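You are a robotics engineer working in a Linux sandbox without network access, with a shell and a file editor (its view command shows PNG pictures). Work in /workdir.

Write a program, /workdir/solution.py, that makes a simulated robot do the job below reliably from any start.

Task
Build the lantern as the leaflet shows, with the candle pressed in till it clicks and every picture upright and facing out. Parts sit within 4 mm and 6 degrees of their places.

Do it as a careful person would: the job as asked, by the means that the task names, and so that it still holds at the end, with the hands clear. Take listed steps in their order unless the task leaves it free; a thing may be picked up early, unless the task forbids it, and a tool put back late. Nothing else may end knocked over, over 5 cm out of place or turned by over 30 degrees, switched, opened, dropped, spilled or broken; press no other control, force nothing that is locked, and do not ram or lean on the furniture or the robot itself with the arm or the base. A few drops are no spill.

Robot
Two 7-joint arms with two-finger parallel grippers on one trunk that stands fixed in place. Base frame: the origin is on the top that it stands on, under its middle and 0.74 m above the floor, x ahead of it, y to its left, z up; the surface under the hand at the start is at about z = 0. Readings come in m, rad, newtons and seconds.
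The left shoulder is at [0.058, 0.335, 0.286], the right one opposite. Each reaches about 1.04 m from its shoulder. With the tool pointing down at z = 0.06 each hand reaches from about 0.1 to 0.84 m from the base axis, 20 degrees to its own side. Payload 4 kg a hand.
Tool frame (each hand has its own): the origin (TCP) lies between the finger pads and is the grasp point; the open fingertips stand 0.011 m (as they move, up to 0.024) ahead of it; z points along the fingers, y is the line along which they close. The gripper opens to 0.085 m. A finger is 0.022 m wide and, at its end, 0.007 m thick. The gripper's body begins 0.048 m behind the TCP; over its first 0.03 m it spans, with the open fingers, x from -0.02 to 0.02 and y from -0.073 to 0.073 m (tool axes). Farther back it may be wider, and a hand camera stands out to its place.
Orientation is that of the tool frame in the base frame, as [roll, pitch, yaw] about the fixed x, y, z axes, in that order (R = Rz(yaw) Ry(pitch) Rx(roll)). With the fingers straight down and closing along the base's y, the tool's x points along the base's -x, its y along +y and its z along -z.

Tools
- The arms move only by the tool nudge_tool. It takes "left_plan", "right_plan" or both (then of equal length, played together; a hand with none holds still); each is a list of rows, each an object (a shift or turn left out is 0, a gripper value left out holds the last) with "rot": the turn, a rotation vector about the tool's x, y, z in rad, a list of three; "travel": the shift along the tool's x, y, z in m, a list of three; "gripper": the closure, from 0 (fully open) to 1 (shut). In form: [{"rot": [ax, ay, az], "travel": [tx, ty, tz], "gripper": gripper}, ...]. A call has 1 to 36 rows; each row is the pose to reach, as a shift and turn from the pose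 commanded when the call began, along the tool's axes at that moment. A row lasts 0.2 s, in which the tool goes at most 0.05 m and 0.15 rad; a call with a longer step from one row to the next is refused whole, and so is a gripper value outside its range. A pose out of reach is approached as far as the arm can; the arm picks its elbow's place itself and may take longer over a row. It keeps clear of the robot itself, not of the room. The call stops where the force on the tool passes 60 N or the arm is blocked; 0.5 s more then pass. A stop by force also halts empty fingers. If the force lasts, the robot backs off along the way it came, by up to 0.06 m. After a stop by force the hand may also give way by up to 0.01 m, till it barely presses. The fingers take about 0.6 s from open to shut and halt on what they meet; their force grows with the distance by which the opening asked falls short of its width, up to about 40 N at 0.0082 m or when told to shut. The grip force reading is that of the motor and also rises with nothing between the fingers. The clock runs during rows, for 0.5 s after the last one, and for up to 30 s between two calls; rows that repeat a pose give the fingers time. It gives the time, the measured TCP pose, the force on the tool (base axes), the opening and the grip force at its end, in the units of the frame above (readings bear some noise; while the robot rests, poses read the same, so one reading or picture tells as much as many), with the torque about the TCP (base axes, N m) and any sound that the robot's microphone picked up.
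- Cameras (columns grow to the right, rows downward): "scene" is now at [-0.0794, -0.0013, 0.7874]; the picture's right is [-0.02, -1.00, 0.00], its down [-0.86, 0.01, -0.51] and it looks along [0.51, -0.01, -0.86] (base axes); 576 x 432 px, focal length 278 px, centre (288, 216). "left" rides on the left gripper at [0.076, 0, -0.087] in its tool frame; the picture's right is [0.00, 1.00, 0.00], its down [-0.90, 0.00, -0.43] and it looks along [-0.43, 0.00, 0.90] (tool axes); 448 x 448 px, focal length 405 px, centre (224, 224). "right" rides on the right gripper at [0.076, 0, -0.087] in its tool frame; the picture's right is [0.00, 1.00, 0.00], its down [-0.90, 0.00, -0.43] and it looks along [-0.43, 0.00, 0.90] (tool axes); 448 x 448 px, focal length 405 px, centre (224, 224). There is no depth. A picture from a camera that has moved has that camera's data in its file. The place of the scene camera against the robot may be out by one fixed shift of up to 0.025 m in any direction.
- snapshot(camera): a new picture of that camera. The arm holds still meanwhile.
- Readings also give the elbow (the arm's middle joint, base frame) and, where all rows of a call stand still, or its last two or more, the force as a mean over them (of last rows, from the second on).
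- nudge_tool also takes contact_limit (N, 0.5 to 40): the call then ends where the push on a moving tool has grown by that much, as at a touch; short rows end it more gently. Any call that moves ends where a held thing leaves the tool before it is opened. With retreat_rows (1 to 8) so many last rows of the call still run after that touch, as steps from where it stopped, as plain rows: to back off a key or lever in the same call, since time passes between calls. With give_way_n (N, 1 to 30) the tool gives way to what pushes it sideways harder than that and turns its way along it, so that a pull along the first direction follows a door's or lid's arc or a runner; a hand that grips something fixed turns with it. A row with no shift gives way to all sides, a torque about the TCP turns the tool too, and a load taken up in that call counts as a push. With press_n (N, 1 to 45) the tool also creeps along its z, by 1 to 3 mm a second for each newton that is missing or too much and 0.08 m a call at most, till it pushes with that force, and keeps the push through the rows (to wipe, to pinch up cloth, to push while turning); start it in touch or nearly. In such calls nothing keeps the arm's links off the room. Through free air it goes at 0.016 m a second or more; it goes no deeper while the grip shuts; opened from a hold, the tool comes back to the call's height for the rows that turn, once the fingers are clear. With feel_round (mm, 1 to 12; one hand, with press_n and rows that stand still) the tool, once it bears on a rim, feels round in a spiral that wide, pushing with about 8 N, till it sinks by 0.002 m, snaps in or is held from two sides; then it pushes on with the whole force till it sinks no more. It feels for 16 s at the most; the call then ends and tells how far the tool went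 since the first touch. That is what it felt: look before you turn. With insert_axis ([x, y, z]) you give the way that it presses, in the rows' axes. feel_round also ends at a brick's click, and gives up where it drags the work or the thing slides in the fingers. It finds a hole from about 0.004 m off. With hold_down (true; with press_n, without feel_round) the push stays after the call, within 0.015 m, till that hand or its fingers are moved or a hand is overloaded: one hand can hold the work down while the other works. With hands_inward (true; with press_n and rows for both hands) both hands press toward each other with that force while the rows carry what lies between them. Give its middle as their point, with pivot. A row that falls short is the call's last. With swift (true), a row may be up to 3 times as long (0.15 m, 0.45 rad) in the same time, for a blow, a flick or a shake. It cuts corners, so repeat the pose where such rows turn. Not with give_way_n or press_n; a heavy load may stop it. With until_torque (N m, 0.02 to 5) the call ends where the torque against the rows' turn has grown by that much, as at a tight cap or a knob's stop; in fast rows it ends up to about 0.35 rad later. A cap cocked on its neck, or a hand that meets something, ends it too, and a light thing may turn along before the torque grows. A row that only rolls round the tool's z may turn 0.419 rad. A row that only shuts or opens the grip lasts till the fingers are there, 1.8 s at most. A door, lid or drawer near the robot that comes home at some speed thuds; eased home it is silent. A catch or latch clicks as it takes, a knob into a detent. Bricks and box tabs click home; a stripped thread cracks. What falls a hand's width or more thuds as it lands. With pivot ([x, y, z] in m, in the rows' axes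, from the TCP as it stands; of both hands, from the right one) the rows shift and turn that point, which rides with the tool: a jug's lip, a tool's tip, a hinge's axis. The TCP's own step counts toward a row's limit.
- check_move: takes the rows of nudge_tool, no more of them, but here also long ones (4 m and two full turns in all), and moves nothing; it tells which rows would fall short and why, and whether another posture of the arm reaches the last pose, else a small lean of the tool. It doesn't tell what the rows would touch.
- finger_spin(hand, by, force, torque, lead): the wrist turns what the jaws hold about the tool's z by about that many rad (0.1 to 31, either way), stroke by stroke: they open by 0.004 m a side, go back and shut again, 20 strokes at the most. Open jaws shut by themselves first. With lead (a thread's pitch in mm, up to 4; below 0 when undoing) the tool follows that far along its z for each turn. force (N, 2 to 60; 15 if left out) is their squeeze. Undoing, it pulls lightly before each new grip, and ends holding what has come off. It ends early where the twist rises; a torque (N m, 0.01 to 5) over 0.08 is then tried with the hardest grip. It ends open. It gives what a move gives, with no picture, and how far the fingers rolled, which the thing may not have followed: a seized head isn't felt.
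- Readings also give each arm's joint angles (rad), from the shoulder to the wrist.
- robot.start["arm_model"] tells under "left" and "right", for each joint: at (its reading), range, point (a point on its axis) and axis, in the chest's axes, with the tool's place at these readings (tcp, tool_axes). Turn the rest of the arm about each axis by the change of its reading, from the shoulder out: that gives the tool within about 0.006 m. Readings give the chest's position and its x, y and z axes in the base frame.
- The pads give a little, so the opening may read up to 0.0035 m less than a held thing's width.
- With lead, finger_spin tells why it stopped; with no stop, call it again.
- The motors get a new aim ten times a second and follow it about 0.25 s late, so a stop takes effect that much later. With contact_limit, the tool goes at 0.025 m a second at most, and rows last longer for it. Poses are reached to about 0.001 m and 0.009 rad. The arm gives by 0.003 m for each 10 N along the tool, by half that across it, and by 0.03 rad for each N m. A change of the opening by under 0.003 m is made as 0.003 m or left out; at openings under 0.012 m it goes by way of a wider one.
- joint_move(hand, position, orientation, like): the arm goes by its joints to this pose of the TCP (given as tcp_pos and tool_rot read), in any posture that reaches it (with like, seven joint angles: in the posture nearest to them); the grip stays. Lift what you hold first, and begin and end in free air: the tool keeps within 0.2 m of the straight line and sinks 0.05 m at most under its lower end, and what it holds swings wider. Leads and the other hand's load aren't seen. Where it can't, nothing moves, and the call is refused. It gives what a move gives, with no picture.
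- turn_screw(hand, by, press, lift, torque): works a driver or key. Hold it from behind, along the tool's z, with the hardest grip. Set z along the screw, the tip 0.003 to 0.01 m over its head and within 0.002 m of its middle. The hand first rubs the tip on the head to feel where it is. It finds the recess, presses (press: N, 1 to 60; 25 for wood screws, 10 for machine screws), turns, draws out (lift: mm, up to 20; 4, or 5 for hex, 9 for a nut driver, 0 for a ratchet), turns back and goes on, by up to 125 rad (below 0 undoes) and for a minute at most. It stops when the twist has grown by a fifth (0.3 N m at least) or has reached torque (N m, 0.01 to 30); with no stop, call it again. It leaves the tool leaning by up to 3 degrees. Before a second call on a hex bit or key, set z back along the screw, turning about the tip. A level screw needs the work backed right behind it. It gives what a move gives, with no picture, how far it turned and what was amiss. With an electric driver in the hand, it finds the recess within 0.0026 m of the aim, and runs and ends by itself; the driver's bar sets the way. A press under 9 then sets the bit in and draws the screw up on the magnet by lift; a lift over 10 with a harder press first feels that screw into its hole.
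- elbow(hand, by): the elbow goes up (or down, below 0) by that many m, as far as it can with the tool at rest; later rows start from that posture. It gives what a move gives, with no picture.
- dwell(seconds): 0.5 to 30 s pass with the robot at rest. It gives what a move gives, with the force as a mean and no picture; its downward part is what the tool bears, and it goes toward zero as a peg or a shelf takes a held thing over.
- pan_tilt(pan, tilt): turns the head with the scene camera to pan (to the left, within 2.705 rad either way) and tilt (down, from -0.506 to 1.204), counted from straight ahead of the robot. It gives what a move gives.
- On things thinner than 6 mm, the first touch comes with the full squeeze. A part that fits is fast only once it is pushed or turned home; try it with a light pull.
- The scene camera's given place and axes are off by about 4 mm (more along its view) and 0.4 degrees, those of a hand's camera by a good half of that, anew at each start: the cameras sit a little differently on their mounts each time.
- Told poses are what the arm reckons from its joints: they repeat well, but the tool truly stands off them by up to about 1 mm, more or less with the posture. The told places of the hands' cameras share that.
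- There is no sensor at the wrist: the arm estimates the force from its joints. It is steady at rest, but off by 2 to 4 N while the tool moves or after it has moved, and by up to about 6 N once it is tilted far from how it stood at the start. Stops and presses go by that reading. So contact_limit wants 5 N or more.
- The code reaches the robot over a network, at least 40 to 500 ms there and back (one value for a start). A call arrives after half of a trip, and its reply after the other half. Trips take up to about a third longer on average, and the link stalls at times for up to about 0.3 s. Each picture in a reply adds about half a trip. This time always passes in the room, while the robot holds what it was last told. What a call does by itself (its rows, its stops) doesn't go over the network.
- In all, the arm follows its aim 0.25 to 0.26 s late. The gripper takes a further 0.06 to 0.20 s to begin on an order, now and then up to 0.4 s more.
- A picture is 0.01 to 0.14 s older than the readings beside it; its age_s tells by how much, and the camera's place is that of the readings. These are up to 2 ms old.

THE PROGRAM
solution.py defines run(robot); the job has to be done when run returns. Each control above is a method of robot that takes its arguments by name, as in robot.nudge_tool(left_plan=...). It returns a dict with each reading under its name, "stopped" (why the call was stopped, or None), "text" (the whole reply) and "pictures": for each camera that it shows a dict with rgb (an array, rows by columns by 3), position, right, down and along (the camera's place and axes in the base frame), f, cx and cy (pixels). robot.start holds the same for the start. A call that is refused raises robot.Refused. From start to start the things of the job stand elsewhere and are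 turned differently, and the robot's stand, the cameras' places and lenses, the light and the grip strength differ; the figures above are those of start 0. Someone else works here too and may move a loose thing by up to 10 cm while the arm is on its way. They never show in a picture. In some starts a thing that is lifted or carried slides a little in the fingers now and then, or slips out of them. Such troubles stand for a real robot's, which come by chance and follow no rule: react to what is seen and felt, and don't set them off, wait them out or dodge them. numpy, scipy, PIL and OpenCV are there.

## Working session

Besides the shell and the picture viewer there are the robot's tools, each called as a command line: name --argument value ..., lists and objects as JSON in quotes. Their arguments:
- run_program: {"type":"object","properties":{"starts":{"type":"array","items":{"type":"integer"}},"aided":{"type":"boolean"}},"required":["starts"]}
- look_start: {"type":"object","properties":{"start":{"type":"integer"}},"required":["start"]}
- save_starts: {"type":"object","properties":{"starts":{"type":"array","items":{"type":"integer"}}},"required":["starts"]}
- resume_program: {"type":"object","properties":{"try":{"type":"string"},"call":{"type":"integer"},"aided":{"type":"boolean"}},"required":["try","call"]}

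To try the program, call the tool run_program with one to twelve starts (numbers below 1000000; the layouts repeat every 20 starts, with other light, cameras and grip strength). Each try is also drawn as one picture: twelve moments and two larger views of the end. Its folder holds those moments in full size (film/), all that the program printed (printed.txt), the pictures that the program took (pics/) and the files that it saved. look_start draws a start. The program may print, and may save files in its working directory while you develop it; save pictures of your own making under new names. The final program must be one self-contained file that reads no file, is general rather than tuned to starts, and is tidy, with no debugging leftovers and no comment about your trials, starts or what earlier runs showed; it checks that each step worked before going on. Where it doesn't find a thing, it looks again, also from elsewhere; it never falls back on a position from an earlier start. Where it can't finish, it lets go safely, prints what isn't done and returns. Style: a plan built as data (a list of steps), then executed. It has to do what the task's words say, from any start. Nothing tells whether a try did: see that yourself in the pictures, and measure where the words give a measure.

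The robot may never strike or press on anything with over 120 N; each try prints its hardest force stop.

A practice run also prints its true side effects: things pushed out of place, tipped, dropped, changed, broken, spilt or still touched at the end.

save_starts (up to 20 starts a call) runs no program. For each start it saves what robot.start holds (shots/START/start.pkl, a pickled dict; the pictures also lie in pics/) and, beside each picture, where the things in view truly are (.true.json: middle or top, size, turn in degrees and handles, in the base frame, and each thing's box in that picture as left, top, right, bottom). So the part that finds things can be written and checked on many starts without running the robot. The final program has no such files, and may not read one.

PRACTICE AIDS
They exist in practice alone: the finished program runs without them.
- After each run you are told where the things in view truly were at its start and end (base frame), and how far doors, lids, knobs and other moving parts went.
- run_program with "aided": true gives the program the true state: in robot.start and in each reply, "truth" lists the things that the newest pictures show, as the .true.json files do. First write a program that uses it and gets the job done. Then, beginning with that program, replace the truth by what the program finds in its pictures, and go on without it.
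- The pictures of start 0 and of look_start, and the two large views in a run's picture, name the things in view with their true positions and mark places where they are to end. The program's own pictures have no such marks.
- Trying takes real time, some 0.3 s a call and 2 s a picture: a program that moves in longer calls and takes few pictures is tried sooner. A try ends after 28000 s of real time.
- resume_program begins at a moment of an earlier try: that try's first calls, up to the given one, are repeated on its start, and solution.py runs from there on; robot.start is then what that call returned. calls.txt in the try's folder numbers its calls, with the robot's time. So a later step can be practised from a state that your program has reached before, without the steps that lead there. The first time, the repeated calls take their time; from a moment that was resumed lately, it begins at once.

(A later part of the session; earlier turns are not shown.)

run_program --starts '[0]' --aided true

```text
start 0: the program ran to its end; ended at 53 s after 52 calls; force stops 0; side effects: none; picture: runs/002_start0/film.png
truly, at the start (base frame, m): grooved post middle [0.275, 0.225, 0.062], turned -90.0 degrees; grooved post middle [0.275, 0.3, 0.062], turned -90.0 degrees; grooved post middle [0.395, 0.225, 0.062], turned -90.0 degrees; grooved post middle [0.395, 0.3, 0.062], turned -90.0 degrees; picture panel middle [0.266, -0.2, 0.052], turned -90.0 degrees; picture panel middle [0.267, -0.325, 0.052], turned -90.0 degrees; picture panel middle [0.396, -0.2, 0.052], turned -90.0 degrees; picture panel middle [0.397, -0.325, 0.052], turned -90.0 degrees; lantern roof middle [0.415, 0.12, 0.042], turned -90.0 degrees; electric candle middle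 [0.26, 0.1, 0.035], turned -90.0 degrees; lantern leaflet middle [0.633, -0.043, 0.133], turned -89.0 degrees; lantern base middle [0.335, -0.04, 0.025], turned -90.0 degrees; lantern kit board middle [0.345, -0.04, 0.013], turned -90.0 degrees
truly, at the end (base frame, m): grooved post middle [0.275, 0.225, 0.062], turned -90.0 degrees; grooved post middle [0.275, 0.3, 0.062], turned -90.0 degrees; grooved post middle [0.395, 0.225, 0.062], turned -90.0 degrees; grooved post middle [0.395, 0.3, 0.062], turned -90.0 degrees; picture panel middle [0.266, -0.2, 0.052], turned -90.0 degrees; picture panel middle [0.267, -0.325, 0.052], turned -90.0 degrees; picture panel middle [0.396, -0.2, 0.052], turned -90.0 degrees; picture panel middle [0.397, -0.325, 0.052], turned -90.0 degrees; lantern roof middle [0.415, 0.12, 0.042], turned -90.0 degrees; electric candle middle [0.26, 0.1, 0.035], turned -90.0 degrees; lantern base middle [0.335, -0.04, 0.025], turned -90.0 degrees; lantern kit board middle [0.345, -0.04, 0.013], turned -90.0 degrees; lantern leaflet middle [0.633, -0.043, 0.133], turned -89.0 degrees
.4] 0.0022 stop None F [-1.8, -0.5, -0.3] w 0.0851 q [0.04, 0.487, -0.468, 2.086, 1.166, 0.424, 1.684]
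move right [ 0.35 -0.04  0.25] err [-0.4 -1.1 -0.4] 0.0086 stop None F [-1.7, 1.1, -0.1] w 0.0851 q [0.113, 0.456, -0.97, 1.684, 0.403, 1.21, 1.958]
move right [ 0.3658 -0.04    0.1189] err [-0.3  0.1 -0.4] 0.0138 stop None F [-0.6, 2.1, 1.1] w 0.0851 q [0.115, 0.941, -0.887, 1.491, 0.358, 1.309, 2.133]
move right [ 0.3336 -0.04    0.1055] err [-0.6  0.8  0.6] 0.0093 stop None F [-0.7, 0.2, 0.2] w 0.0851 q [0.283, 0.628, -0.773, 1.943, 0.602, 0.81, 1.742]
move right [ 0.35 -0.04  0.25] err [ 0.2 -0.4  0.1] 0.006 stop None F [-1.8, 0.8, 0.0] w 0.0851 q [0.126, 0.45, -0.949, 1.677, 0.389, 1.211, 1.977]
move right [ 0.3556 -0.2     0.1557] err [ 0.2 -1.   0.6] 0.0093 stop None F [-2.1, 1.0, 0.2] w 0.0851 q [-0.243, 0.269, -0.88, 2.26, 0.569, 0.623, 2.089]
move right [ 0.35 -0.2   0.25] err [-0.9  0.1  0.1] 0.0055 stop None F [0.1, 0.7, -0.1] w 0.0851 q [-0.541, 0.234, -1.138, 1.937, 0.241, 1.114, 2.445]
move right [ 0.396  -0.2186  0.1617] err [ 0.7  0.2 -0.6] 0.0079 stop None F [-0.7, 0.2, 1.1] w 0.0851 q [-0.45, 1.356, -1.981, 1.998, 1.19, 1.833, 3.065]
move right [ 0.4144 -0.2026  0.1617] err [-18.8 -13.6  -0.4] 1.3264 stop None F [-1.2, 0.7, 0.4] w 0.0851 q [-0.347, 1.501, -2.142, 2.0, 1.237, 2.049, 3.06]
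move right [ 0.35 -0.35  0.3 ] err [ 20.5  68.1 -70.4] 0.0803 stop None F [0.0, -0.1, -0.5] w 0.0851 q [-0.552, 1.333, -2.253, 1.998, 1.025, 2.047, 3.056]
move left [0.306  0.225  0.1649] err [ 9.8 26.2 33. ] 0.0899 stop stopped in row 6 (left hand): the arm was blocked (upper arm on something outside); the commanded pose is now the measured one F [-2.1, 0.5, -0.1] w 0.0851 q [-0.522, 0.527, -1.056, 1.922, 0.295, 1.283, 2.459]
move left [0.3666 0.225  0.1597] err [-0.1  0.4  0.7] 0.0057 stop None F [-1.1, 0.4, -1.3] w 0.0851 q [-0.436, 0.281, -0.988, 2.262, 0.583, 0.623, 2.171]
move left [0.395  0.2534 0.1597] err [-13.9 -12.8  -0. ] 0.7801 stop stopped in row 8 (left hand): the arm was blocked (upper arm on something outside); the commanded pose is now the measured one F [-0.1, -0.4, -0.3] w 0.0851 q [-0.843, 0.578, -1.403, 2.222, 0.787, 0.754, 2.889]
move left [0.3746 0.12   0.1557] err [-0.5 -0.6  0.3] 0.0073 stop None F [-0.7, 0.5, -1.4] w 0.0851 q [-0.003, 0.436, -0.913, 2.089, 0.728, 0.778, 1.773]
move left [0.2511 0.1    0.115 ] err [-0.8  1.  -1. ] 0.0071 stop None F [0.7, -1.1, 0.1] w 0.0851 q [0.272, 0.426, -0.888, 2.295, 0.738, 0.656, 1.421]
```

```bash
cd /workdir; ls runs/002_start0 runs/002_start0/*/ | head -150; head -c 2500 runs/002_start0/printed.txt; head -20 runs/002_start0/calls.txt
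```

```text
runs/002_start0:
calls.txt
film
film.png
pics
printed.txt
solution.py
v_base_a.pkl
v_base_a.png
v_base_top.pkl
v_base_top.png
v_candle_a.pkl
v_candle_a.png
v_leaf_00.pkl
v_leaf_00.png
v_leaf_01.pkl
v_leaf_01.png
v_leaf_02.pkl
v_leaf_02.png
v_leaf_03.pkl
v_leaf_03.png
v_leaf_10.pkl
v_leaf_10.png
v_leaf_11.pkl
v_leaf_11.png
v_leaf_12.pkl
v_leaf_12.png
v_leaf_13.pkl
v_leaf_13.png
v_leaf_20.pkl
v_leaf_20.png
v_leaf_21.pkl
v_leaf_21.png
v_leaf_22.pkl
v_leaf_22.png
v_leaf_23.pkl
v_leaf_23.png
v_leaf_all.pkl
v_leaf_all.png
v_panel_a.pkl
v_panel_a.png
v_panel_b.pkl
v_panel_b.png
v_panel_c.pkl
v_panel_c.png
v_post_a.pkl
v_post_a.png
v_post_b.pkl
v_post_b.png
v_post_top.pkl
v_post_top.png
v_roof_a.pkl
v_roof_a.png

runs/002_start0/film/:
00_0s.png
01_5s.png
02_10s.png
03_17s.png
04_23s.png
05_28s.png
06_28s.png
07_34s.png
08_40s.png
09_46s.png
10_53s.png
11_53s.png

runs/002_start0/pics/:
000_left.json
000_left.png
000_right.json
000_right.png
000_scene.json
000_scene.png
005_right.json
005_right.png
007_right.json
007_right.png
009_right.json
009_right.png
012_right.json
012_right.png
014_right.json
014_right.png
016_right.json
016_right.png
018_right.json
018_right.png
021_right.json
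021_right.png
023_right.json
023_right.png
025_right.json
025_right.png
028_right.json
028_right.png
030_right.json
030_right.png
032_right.json
032_right.png
036_right.json
036_right.png
038_right.json
038_right.png
042_right.json
042_right.png
045_right.json
045_right.png
048_right.json
048_right.png
051_left.json
051_left.png
054_left.json
054_left.png
056_left.json
056_left.png
058_left.json
058_left.png
061_left.json
061_left.png
move left [0.35 0.35 0.33] err [ 0.6  0.2 -0.2] 0.0021 stop None F [-0.4, -0.6, -1.9] w 0.0851 q [-1.634, 0.145, -1.688, 1.798, 0.147, 1.363, 3.056]
time_s: 2.6
left_tcp_pos: [0.3506, 0.3502, 0.3298]
left_tool_rot: [3.142, 0.002, -3.141]
left_wrist_force: [-0.4, -0.6, -1.9]
left_ft_torque: [0.19, -0.02, -0.05]
left_grip_width: 0.0851
left_grasp_force: 0.0
left_joint angles: [-1.634, 0.145, -1.688, 1.798, 0.147, 1.363, 3.056]
left_elbow: [0.0439, 0.3832, 0.7029]
right_tcp_pos: [0.4398, -0.1336, 0.2922]
right_tool_rot: [-3.141, 0.0, -3.14]
right_wrist_force: [0.6, 0.4, 0.3]
right_ft_torque: [-0.07, 0.09, 0.02]
right_grip_width: 0.0851
right_grasp_force: 0.1
right_joint angles: [-0.005, 0.384, -0.693, 1.525, 0.25, 1.323, 2.431]
right_elbow: [0.213, -0.338, 0.678]
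left joints allow a turn about the tool's z of: [1.222, -6.283]
chest position: [-0.0, -0.0001, 0.2858]
chest axes: [[1.0, 0.0, 0.0], [0.0, 1.0, 0.0], [0.0, 0.0, 1.0]]
head pan, tilt: [-0.016, 1.038]
dict_keys(['stopped', 'text', 'time_s', 'left_tcp_pos', 'left_tool_rot', 'left_wrist_force', 'left_ft_torque', 'left_grip_width', 'left_grasp_force', 'left_joint angles', 'left_elbow', 'right_tcp_pos', 'right_tool_rot', 'right_wrist_force', 'right_ft_torque', 'right_grip_width', 'right_grasp_force', 'right_joint angles', 'right_elbow', "left joints allow a turn about the tool's z of", 'chest position', 'chest axes', 'head pan, tilt', 'truth', 'pictures']) dict_keys([])
move right [ 0.35 -0.13  0.33] err [-0.4 -0.3  0.1] 0.0034 stop None F [0.3, 0.5, 1.8] w 0.0851 q [-0.044, 0.161, -0.754, 1.656, 0.115, 1.367, 2.414]
move right [ 0.3866 -0.043   0.366 ] err [0.4 0.3 0.4] 0.0044 stop None F [-1.0, -1.8, -0.3] w 0.0851 q [0.283, 0.133, -0.819, 1.689, 0.579, 1.173, 1.878]
move right [0.6013 0.107  0.2823] err [ 0.9  0.3 -0.3] 0.0051 stop None F [-0.9, -0.1, 0.4] w 0.0851 q [0.571, 0.829, -0.651, 0.909, 0.869, 1.323, 2.012]
move right [0.5631 0.107  0.2067] err [-0.2 -0.1  0.7] 0.0065 stop None F [-1.3, -0.5, -0.1] w 0.0851 q [0.572, 0.806, -0.613, 1.21, 0.918, 1.117, 1.787]
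move right [0.5248 0.107  0.131 ] err [-0.  -0.7  0.2] 0.0049 stop None F [-0.9, 0.2, 1.2] w 0.0851 q [0.611, 0.841, -0.571, 1.414, 1.025, 0.962, 1.566]
move right [0.6013 0.007  0.2823] err [ 0.1 -0.4 -0.4] 0.0034 stop None F [-1.7, -0.6, -0.3] w 0.0851 q [0.323, 0.663, -0.7, 1.248, 0.824, 1.15, 2.021]
move right [0.5631 0.007  0.2067] err [ 0.   0.9 -0.5] 0.0048 stop None F [-1.1, -0.7, 1.3] w 0.0851 q [0.365, 0.663, -0.639, 1.497, 0.911 2.6 s nudge_tool
2 3.8 s nudge_tool
3 5.2 s nudge_tool
4 5.3 s snapshot
5 7.5 s nudge_tool
6 7.5 s snapshot
7 8.9 s nudge_tool
8 9.0 s snapshot
9 10.4 s nudge_tool
10 10.5 s snapshot
11 12.4 s nudge_tool
12 12.4 s snapshot
13 13.8 s nudge_tool
14 13.9 s snapshot
15 15.2 s nudge_tool
16 15.3 s snapshot
17 17.2 s nudge_tool
18 17.2 s snapshot
19 18.8 s nudge_tool
20 18.8 s snapshot
```

View /workdir/runs/002_start0/film.png

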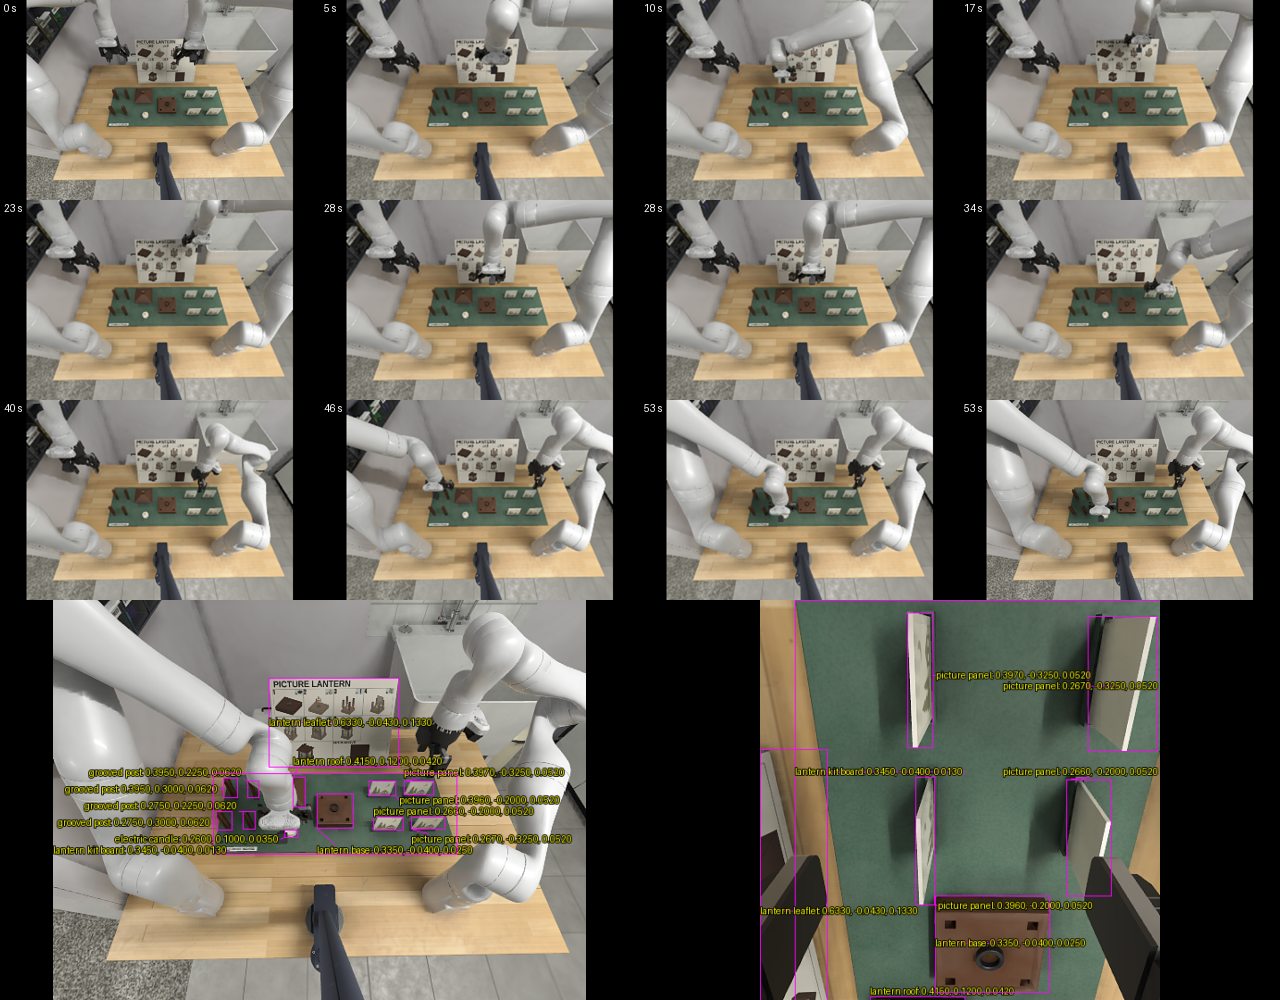

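```bash
cd /workdir; python3 -c "
from PIL import Image
d='runs/002_start0/'
W=Image.new('RGB',(448*4,448*3))
for j in range(3):
  for i in range(4):
    W.paste(Image.open(d+f'v_leaf_{j}{i}.png').rotate(180),(i*448,j*448))
W.save('tmp/leaf.png')
W=Image.new('RGB',(448*4,448*3))
for k,n in enumerate('leaf_all base_top base_a panel_a panel_b panel_c post_top post_a post_b roof_a candle_a'.split()):
    W.paste(Image.open(d+f'v_{n}.png').rotate(180),(k%4*448,k//4*448))
W.save('tmp/parts.png')
"
```

```text
(no output)
```

View /workdir/tmp/leaf.png

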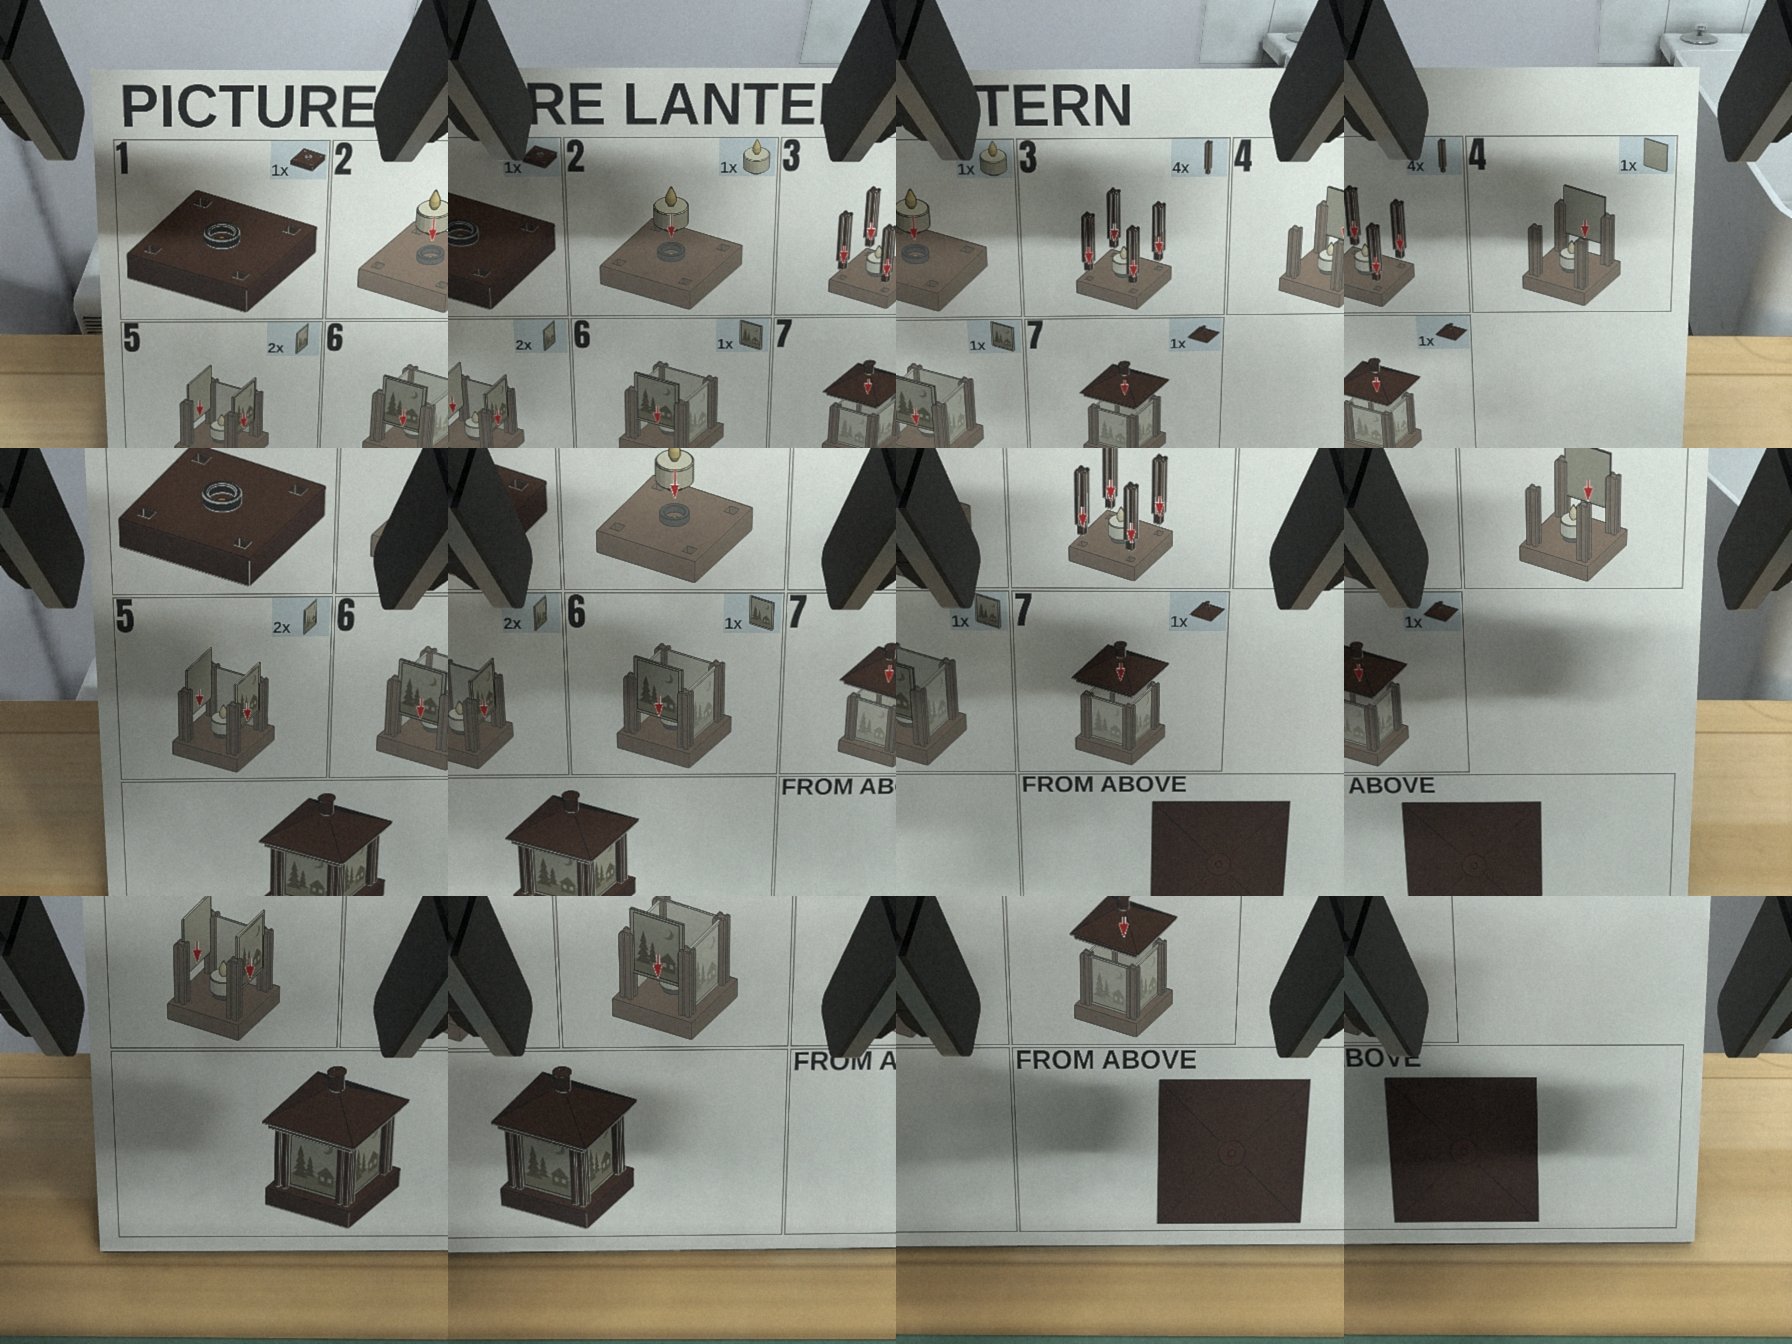

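View /workdir/tmp/parts.png

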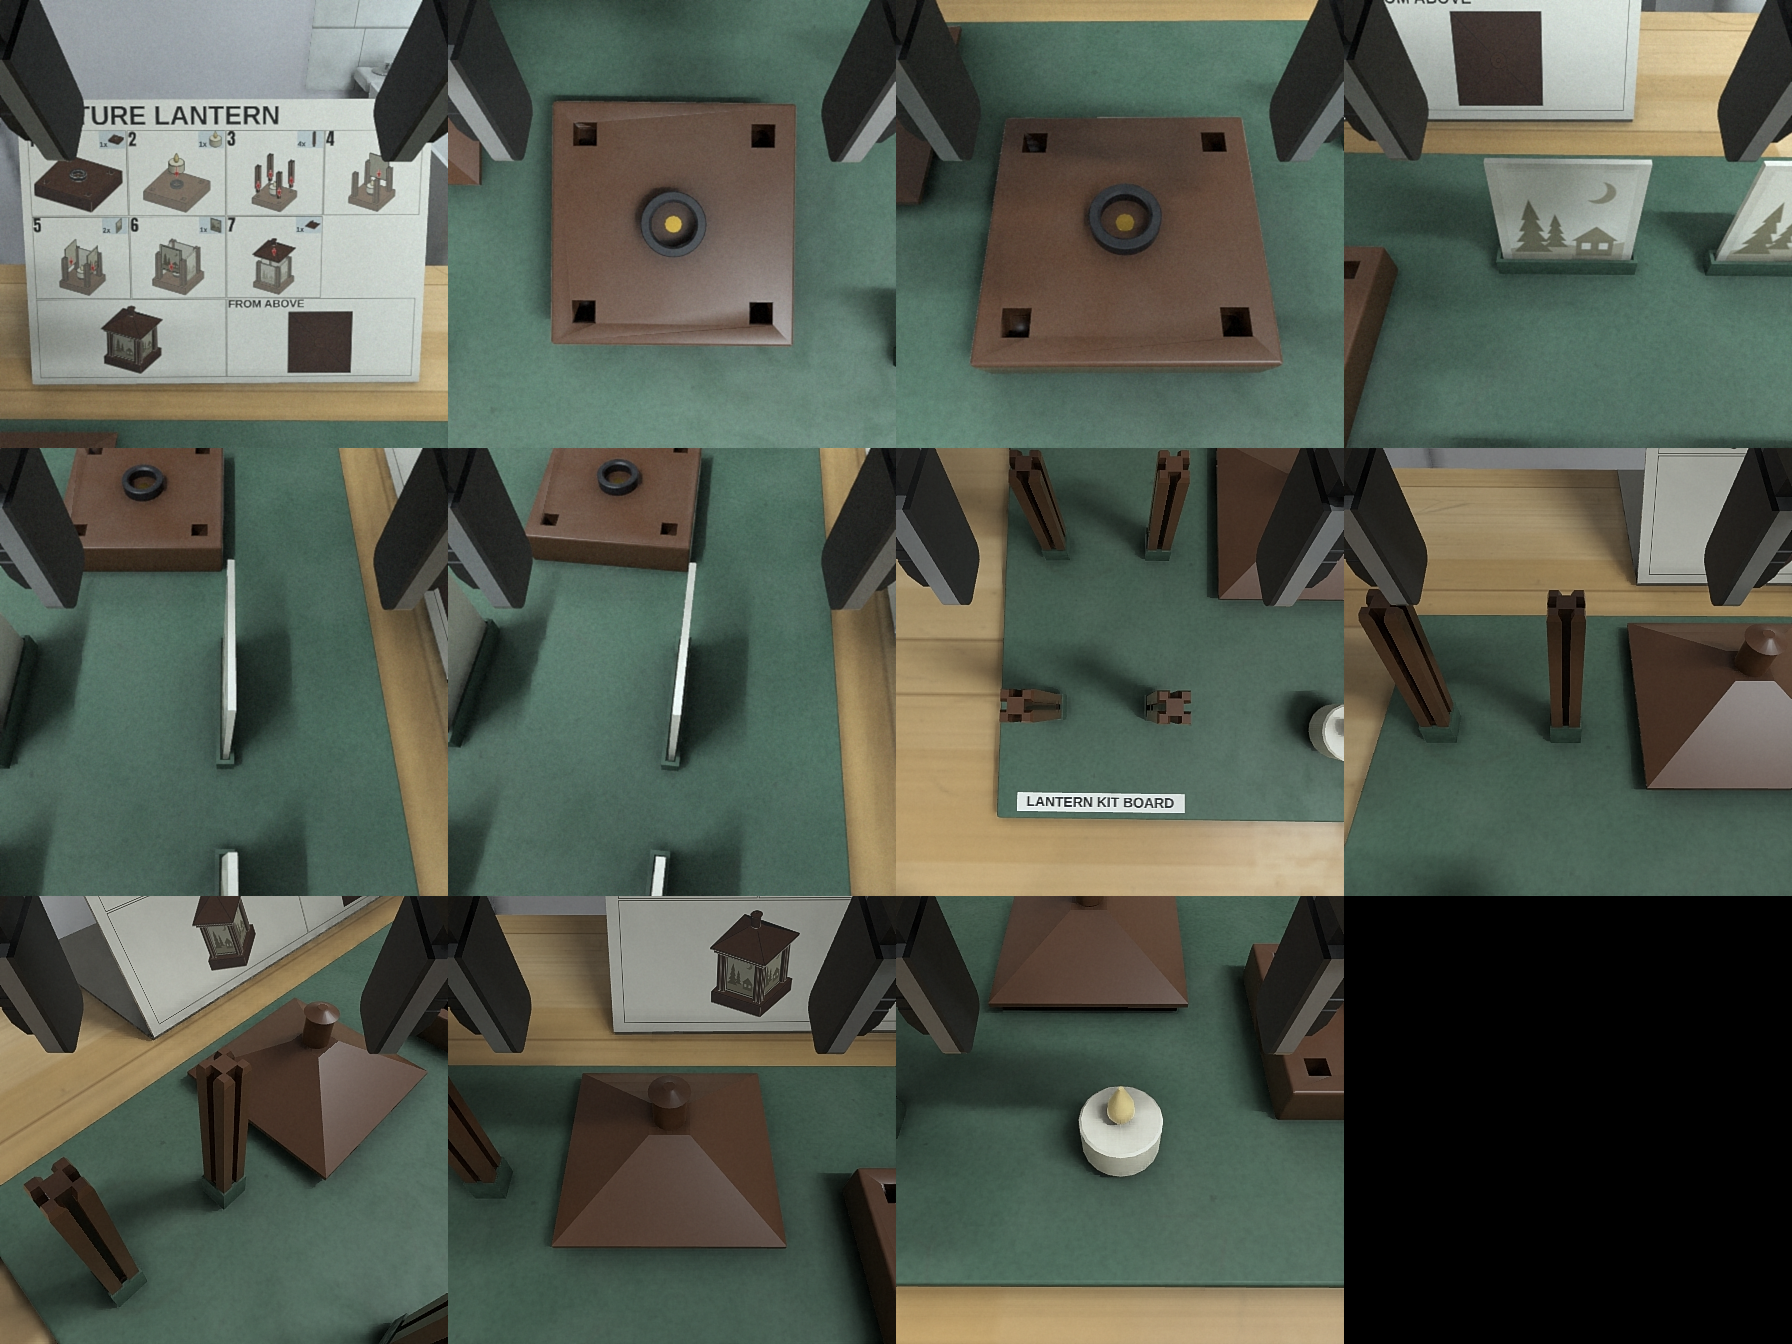

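```bash
cd /workdir; python3 -c "
from PIL import Image, ImageEnhance
import numpy as np
d='runs/002_start0/'
def c(n,b,s,g=0.6):
    im=Image.open(d+f'v_{n}.png').rotate(180).crop(b)
    a=(np.asarray(im)/255.)**g*255
    return Image.fromarray(a.astype('uint8')).resize((int(im.width*s),int(im.height*s)),Image.BICUBIC)
W=Image.new('RGB',(1800,1300))
W.paste(c('post_top',(90,220,330,300),6),(0,0))
W.paste(c('post_a',(180,130,260,310),4.5),(0,490))
W.paste(c('post_b',(180,140,270,320),4.5),(370,490))
W.paste(c('base_top',(90,90,360,360),3),(800,490))
W.save('tmp/z.png')
"
cat runs/002_start0/printed.txt | tail -20 | cut -c1-250
```

```text
move right [ 0.6013 -0.093   0.2823] err [0.7 0.8 0.1] 0.0039 stop None F [-1.0, -1.2, 0.6] w 0.0851 q [0.061, 0.543, -0.756, 1.464, 0.77, 1.011, 2.124]
move right [ 0.5631 -0.093   0.2067] err [ 0.  -0.8  0. ] 0.0067 stop None F [-0.7, 0.2, 0.7] w 0.0851 q [0.115, 0.543, -0.677, 1.717, 0.89, 0.81, 1.904]
move right [ 0.5248 -0.093   0.131 ] err [-0.  -0.2 -0. ] 0.0025 stop None F [-0.9, -0.3, -1.2] w 0.0851 q [0.248, 0.581, -0.531, 1.925, 1.117, 0.618, 1.573]
move right [ 0.6013 -0.193   0.2823] err [-0.4  0.1  0.1] 0.0025 stop None F [-1.8, -1.0, 0.0] w 0.0851 q [-0.225, 0.454, -0.806, 1.609, 0.686, 0.888, 2.321]
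move right [ 0.5631 -0.193   0.2067] err [ 0.4  0.7 -0.2] 0.0009 stop None F [0.5, -0.3, -1.0] w 0.0851 q [-0.154, 0.452, -0.702, 1.866, 0.836, 0.656, 2.094]
move right [ 0.5248 -0.193   0.131 ] err [-0.  -0.5 -0.4] 0.0022 stop None F [-1.8, -0.5, -0.3] w 0.0851 q [0.04, 0.487, -0.468, 2.086, 1.166, 0.424, 1.684]
move right [ 0.35 -0.04  0.25] err [-0.4 -1.1 -0.4] 0.0086 stop None F [-1.7, 1.1, -0.1] w 0.0851 q [0.113, 0.456, -0.97, 1.684, 0.403, 1.21, 1.958]
move right [ 0.3658 -0.04    0.1189] err [-0.3  0.1 -0.4] 0.0138 stop None F [-0.6, 2.1, 1.1] w 0.0851 q [0.115, 0.941, -0.887, 1.491, 0.358, 1.309, 2.133]
move right [ 0.3336 -0.04    0.1055] err [-0.6  0.8  0.6] 0.0093 stop None F [-0.7, 0.2, 0.2] w 0.0851 q [0.283, 0.628, -0.773, 1.943, 0.602, 0.81, 1.742]
move right [ 0.35 -0.04  0.25] err [ 0.2 -0.4  0.1] 0.006 stop None F [-1.8, 0.8, 0.0] w 0.0851 q [0.126, 0.45, -0.949, 1.677, 0.389, 1.211, 1.977]
move right [ 0.3556 -0.2     0.1557] err [ 0.2 -1.   0.6] 0.0093 stop None F [-2.1, 1.0, 0.2] w 0.0851 q [-0.243, 0.269, -0.88, 2.26, 0.569, 0.623, 2.089]
move right [ 0.35 -0.2   0.25] err [-0.9  0.1  0.1] 0.0055 stop None F [0.1, 0.7, -0.1] w 0.0851 q [-0.541, 0.234, -1.138, 1.937, 0.241, 1.114, 2.445]
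move right [ 0.396  -0.2186  0.1617] err [ 0.7  0.2 -0.6] 0.0079 stop None F [-0.7, 0.2, 1.1] w 0.0851 q [-0.45, 1.356, -1.981, 1.998, 1.19, 1.833, 3.065]
move right [ 0.4144 -0.2026  0.1617] err [-18.8 -13.6  -0.4] 1.3264 stop None F [-1.2, 0.7, 0.4] w 0.0851 q [-0.347, 1.501, -2.142, 2.0, 1.237, 2.049, 3.06]
move right [ 0.35 -0.35  0.3 ] err [ 20.5  68.1 -70.4] 0.0803 stop None F [0.0, -0.1, -0.5] w 0.0851 q [-0.552, 1.333, -2.253, 1.998, 1.025, 2.047, 3.056]
move left [0.306  0.225  0.1649] err [ 9.8 26.2 33. ] 0.0899 stop stopped in row 6 (left hand): the arm was blocked (upper arm on something outside); the commanded pose is now the measured one F [-2.1, 0.5, -0.1] w 0.0851 q [-0.522, 0.527, -1.056, 1.
move left [0.3666 0.225  0.1597] err [-0.1  0.4  0.7] 0.0057 stop None F [-1.1, 0.4, -1.3] w 0.0851 q [-0.436, 0.281, -0.988, 2.262, 0.583, 0.623, 2.171]
move left [0.395  0.2534 0.1597] err [-13.9 -12.8  -0. ] 0.7801 stop stopped in row 8 (left hand): the arm was blocked (upper arm on something outside); the commanded pose is now the measured one F [-0.1, -0.4, -0.3] w 0.0851 q [-0.843, 0.578, -1.403
move left [0.3746 0.12   0.1557] err [-0.5 -0.6  0.3] 0.0073 stop None F [-0.7, 0.5, -1.4] w 0.0851 q [-0.003, 0.436, -0.913, 2.089, 0.728, 0.778, 1.773]
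move left [0.2511 0.1    0.115 ] err [-0.8  1.  -1. ] 0.0071 stop None F [0.7, -1.1, 0.1] w 0.0851 q [0.272, 0.426, -0.888, 2.295, 0.738, 0.656, 1.421]
```

View /workdir/tmp/z.png

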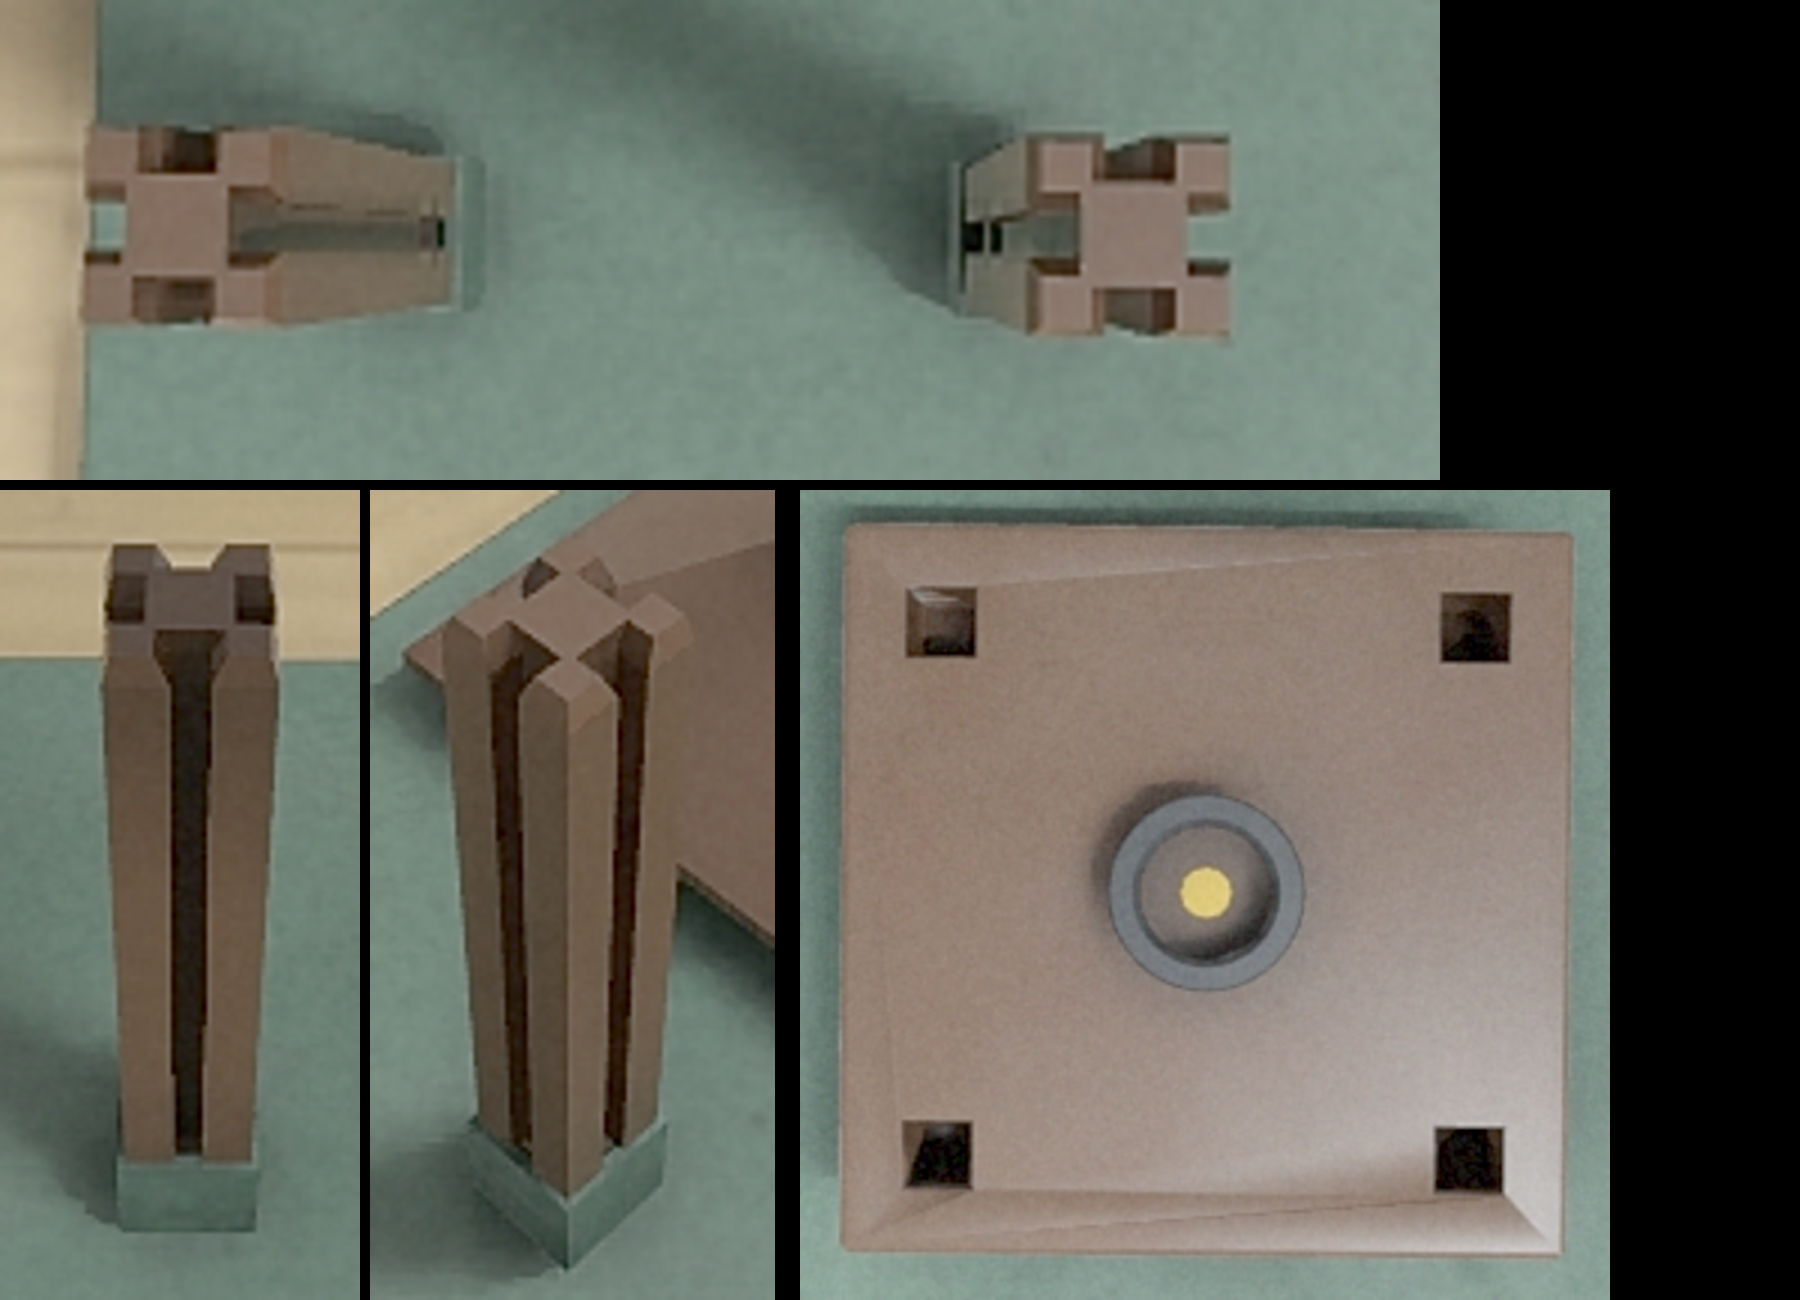

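```bash
cd /workdir; python3 -c "
from PIL import Image
W=Image.new('RGB',(576*3,432*2))
for k,s in enumerate([0,1,3,6,10,14]):
    W.paste(Image.open(f'shots/{s}/pics/000_scene.png'),(k%3*576,k//3*432))
W.save('tmp/z.png')
import pickle
for s in range(20):
    d=pickle.load(open(f'shots/{s}/start.pkl','rb'))
    print(s,d['left_joint angles'],d['left_elbow'],d['left_tool_rot'],'|',d['right_joint angles'],d['right_elbow'],d['right_tool_rot'], d['pictures']['scene']['position'])
"

```

```text
0 [-0.295, 0.426, -0.726, 1.552, 0.291, 1.276, 2.67] [0.2198, 0.3861, 0.6711] [3.14, 0.0, -3.141] | [-0.007, 0.382, -0.693, 1.527, 0.25, 1.323, 2.431] [0.213, -0.338, 0.678] [-3.141, 0.0, -3.14] [-0.0794 -0.0013  0.7874]
1 [-2.241, -0.803, -1.255, 1.564, -0.778, 1.799, -2.253] [0.243, 0.0829, 0.5739] [3.14, 0.0, -3.14] | [0.152, 0.429, -0.541, 1.555, 0.232, 1.222, 2.41] [0.231, -0.31, 0.6701] [3.141, 0.0, -3.141] [-0.0796  0.0039  0.7872]
2 [-0.41, 0.229, -0.852, 1.758, 0.182, 1.237, 2.653] [0.14, 0.373, 0.697] [-3.142, 0.0, -3.141] | [-0.033, 0.349, -0.716, 1.44, 0.229, 1.436, 2.461] [0.199, -0.3421, 0.6831] [-3.142, 0.0, -3.14] [-0.0823 -0.0039  0.7849]
3 [0.302, 0.599, -0.387, 0.99, 0.215, 1.587, 2.519] [0.2861, 0.2661, 0.6348] [3.142, 0.0, 3.142] | [1.97, -0.541, 1.175, 1.737, 0.496, 1.625, 2.316] [0.1511, -0.5209, 0.6499] [-3.141, 0.0, 3.141] [-0.0797 -0.0162  0.7886]
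4 [-0.159, 0.272, -0.665, 1.7, 0.178, 1.229, 2.594] [0.1671, 0.354, 0.6921] [3.141, 0.002, -3.14] | [-0.005, 0.361, -0.635, 1.595, 0.222, 1.26, 2.473] [0.205, -0.337, 0.6809] [-3.141, 0.0, 3.142] [-0.0818 -0.0032  0.7853]
5 [-0.103, 0.267, -0.672, 1.473, 0.166, 1.459, 2.573] [0.1661, 0.3479, 0.693] [-3.142, 0.0, 3.141] | [-0.079, 0.326, -0.724, 1.478, 0.216, 1.417, 2.491] [0.1898, -0.3468, 0.686] [3.142, 0.0, -3.141] [-0.0889 -0.0051  0.7796]
6 [-0.058, 0.337, -0.665, 1.602, 0.215, 1.276, 2.498] [0.1951, 0.345, 0.6842] [3.141, 0.002, -3.14] | [-0.635, 0.567, -1.339, 1.454, 0.55, 1.545, 2.463] [0.2321, -0.469, 0.6439] [3.14, 0.0, 3.142] [-0.0751 -0.0079  0.792 ]
7 [0.147, 0.29, -0.415, 1.47, 0.117, 1.407, 2.576] [0.1767, 0.3191, 0.6899] [3.142, 0.0, -3.141] | [-0.497, 0.499, -1.1, 1.454, 0.445, 1.456, 2.539] [0.229, -0.431, 0.6578] [3.142, 0.002, -3.142] [-0.0964 -0.0189  0.7762]
8 [-0.054, 0.271, -0.583, 1.599, 0.152, 1.319, 2.592] [0.1679, 0.3421, 0.6921] [-3.141, -0.002, -3.142] | [-0.188, 0.316, -0.787, 1.6, 0.229, 1.321, 2.51] [0.1831, -0.361, 0.6872] [3.142, 0.0, 3.141] [-0.0904 -0.0093  0.7789]
9 [-0.117, 0.248, -0.625, 1.595, 0.147, 1.346, 2.615] [0.158, 0.348, 0.6949] [3.142, 0.0, -3.142] | [-0.394, 0.576, -1.061, 1.492, 0.508, 1.368, 2.442] [0.264, -0.424, 0.642] [-3.142, 0.002, 3.141] [-0.0927 -0.0106  0.7774]
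10 [0.037, 0.374, -0.6, 1.595, 0.22, 1.241, 2.466] [0.21, 0.3309, 0.6791] [3.141, 0.0, 3.14] | [-0.195, 0.319, -0.794, 1.614, 0.234, 1.307, 2.506] [0.1839, -0.362, 0.6873] [3.142, 0.0, 3.141] [-0.0725 -0.0271  0.799 ]
11 [-0.227, 0.49, -0.754, 1.501, 0.342, 1.285, 2.576] [0.248, 0.3808, 0.659] [-3.141, 0.0, -3.14] | [0.016, 0.346, -0.635, 1.494, 0.206, 1.372, 2.478] [0.1992, -0.334, 0.6829] [3.142, -0.002, -3.142] [-8.290e-02 -4.000e-04  7.843e-01]
12 [-0.007, 0.251, -0.545, 1.471, 0.129, 1.454, 2.604] [0.1619, 0.337, 0.6941] [-3.14, 0.0, 3.141] | [-0.466, 0.318, -1.1, 1.546, 0.283, 1.452, 2.494] [0.1678, -0.3939, 0.6869] [3.14, 0.002, 3.142] [-0.0904 -0.0012  0.7785]
13 [-0.173, 0.3, -0.703, 1.719, 0.208, 1.199, 2.557] [0.1781, 0.3583, 0.6889] [3.14, 0.0, -3.142] | [0.37, 0.178, -0.335, 1.541, 0.059, 1.431, 2.433] [0.13, -0.3091, 0.7] [3.141, 0.0, 3.141] [-0.0855 -0.0088  0.7826]
14 [0.016, 0.382, -0.653, 1.562, 0.241, 1.278, 2.438] [0.213, 0.334, 0.678] [3.141, 0.002, -3.14] | [-0.36, 0.545, -0.967, 1.52, 0.457, 1.316, 2.487] [0.2571, -0.413, 0.648] [-3.142, 0.002, 3.141] [-0.0651  0.005   0.8033]
15 [-0.595, 0.377, -1.243, 1.695, 0.367, 1.337, 2.428] [0.178, 0.422, 0.6788] [3.142, 0.0, -3.141] | [0.04, 0.37, -0.637, 1.484, 0.22, 1.36, 2.45] [0.2089, -0.3308, 0.6799] [3.14, 0.0, 3.141] [-0.0825  0.001   0.7846]
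16 [-0.674, 0.386, -1.311, 1.731, 0.387, 1.325, 2.424] [0.173, 0.433, 0.678] [3.14, 0.002, -3.141] | [0.459, 0.206, -0.262, 1.531, 0.054, 1.414, 2.416] [0.138, -0.2979, 0.6981] [-3.14, -0.001, 3.141] [-0.0883 -0.0096  0.7804]
17 [-0.375, 0.394, -0.813, 1.471, 0.288, 1.4, 2.693] [0.2041, 0.394, 0.676] [-3.141, 0.0, -3.141] | [-0.34, 0.538, -0.983, 1.445, 0.449, 1.393, 2.489] [0.2561, -0.408, 0.6501] [3.141, 0.002, 3.142] [-0.0951 -0.0083  0.7755]
18 [-0.403, 0.129, -0.724, 1.744, 0.091, 1.304, 2.8] [0.1032, 0.356, 0.7042] [3.14, 0.0, -3.141] | [-0.377, 0.579, -1.08, 1.447, 0.513, 1.415, 2.435] [0.2671, -0.4209, 0.641] [-3.14, 0.002, -3.137] [-0.0962 -0.0154  0.7756]
19 [-1.901, -0.782, -1.25, 1.772, -0.735, 1.648, -2.442] [0.1481, 0.042, 0.58] [3.142, 0.0, 3.141] | [0.251, 0.367, -0.405, 1.384, 0.143, 1.419, 2.487] [0.2052, -0.2989, 0.6798] [-3.141, 0.0, -3.14] [-0.0834 -0.0022  0.7838]
```

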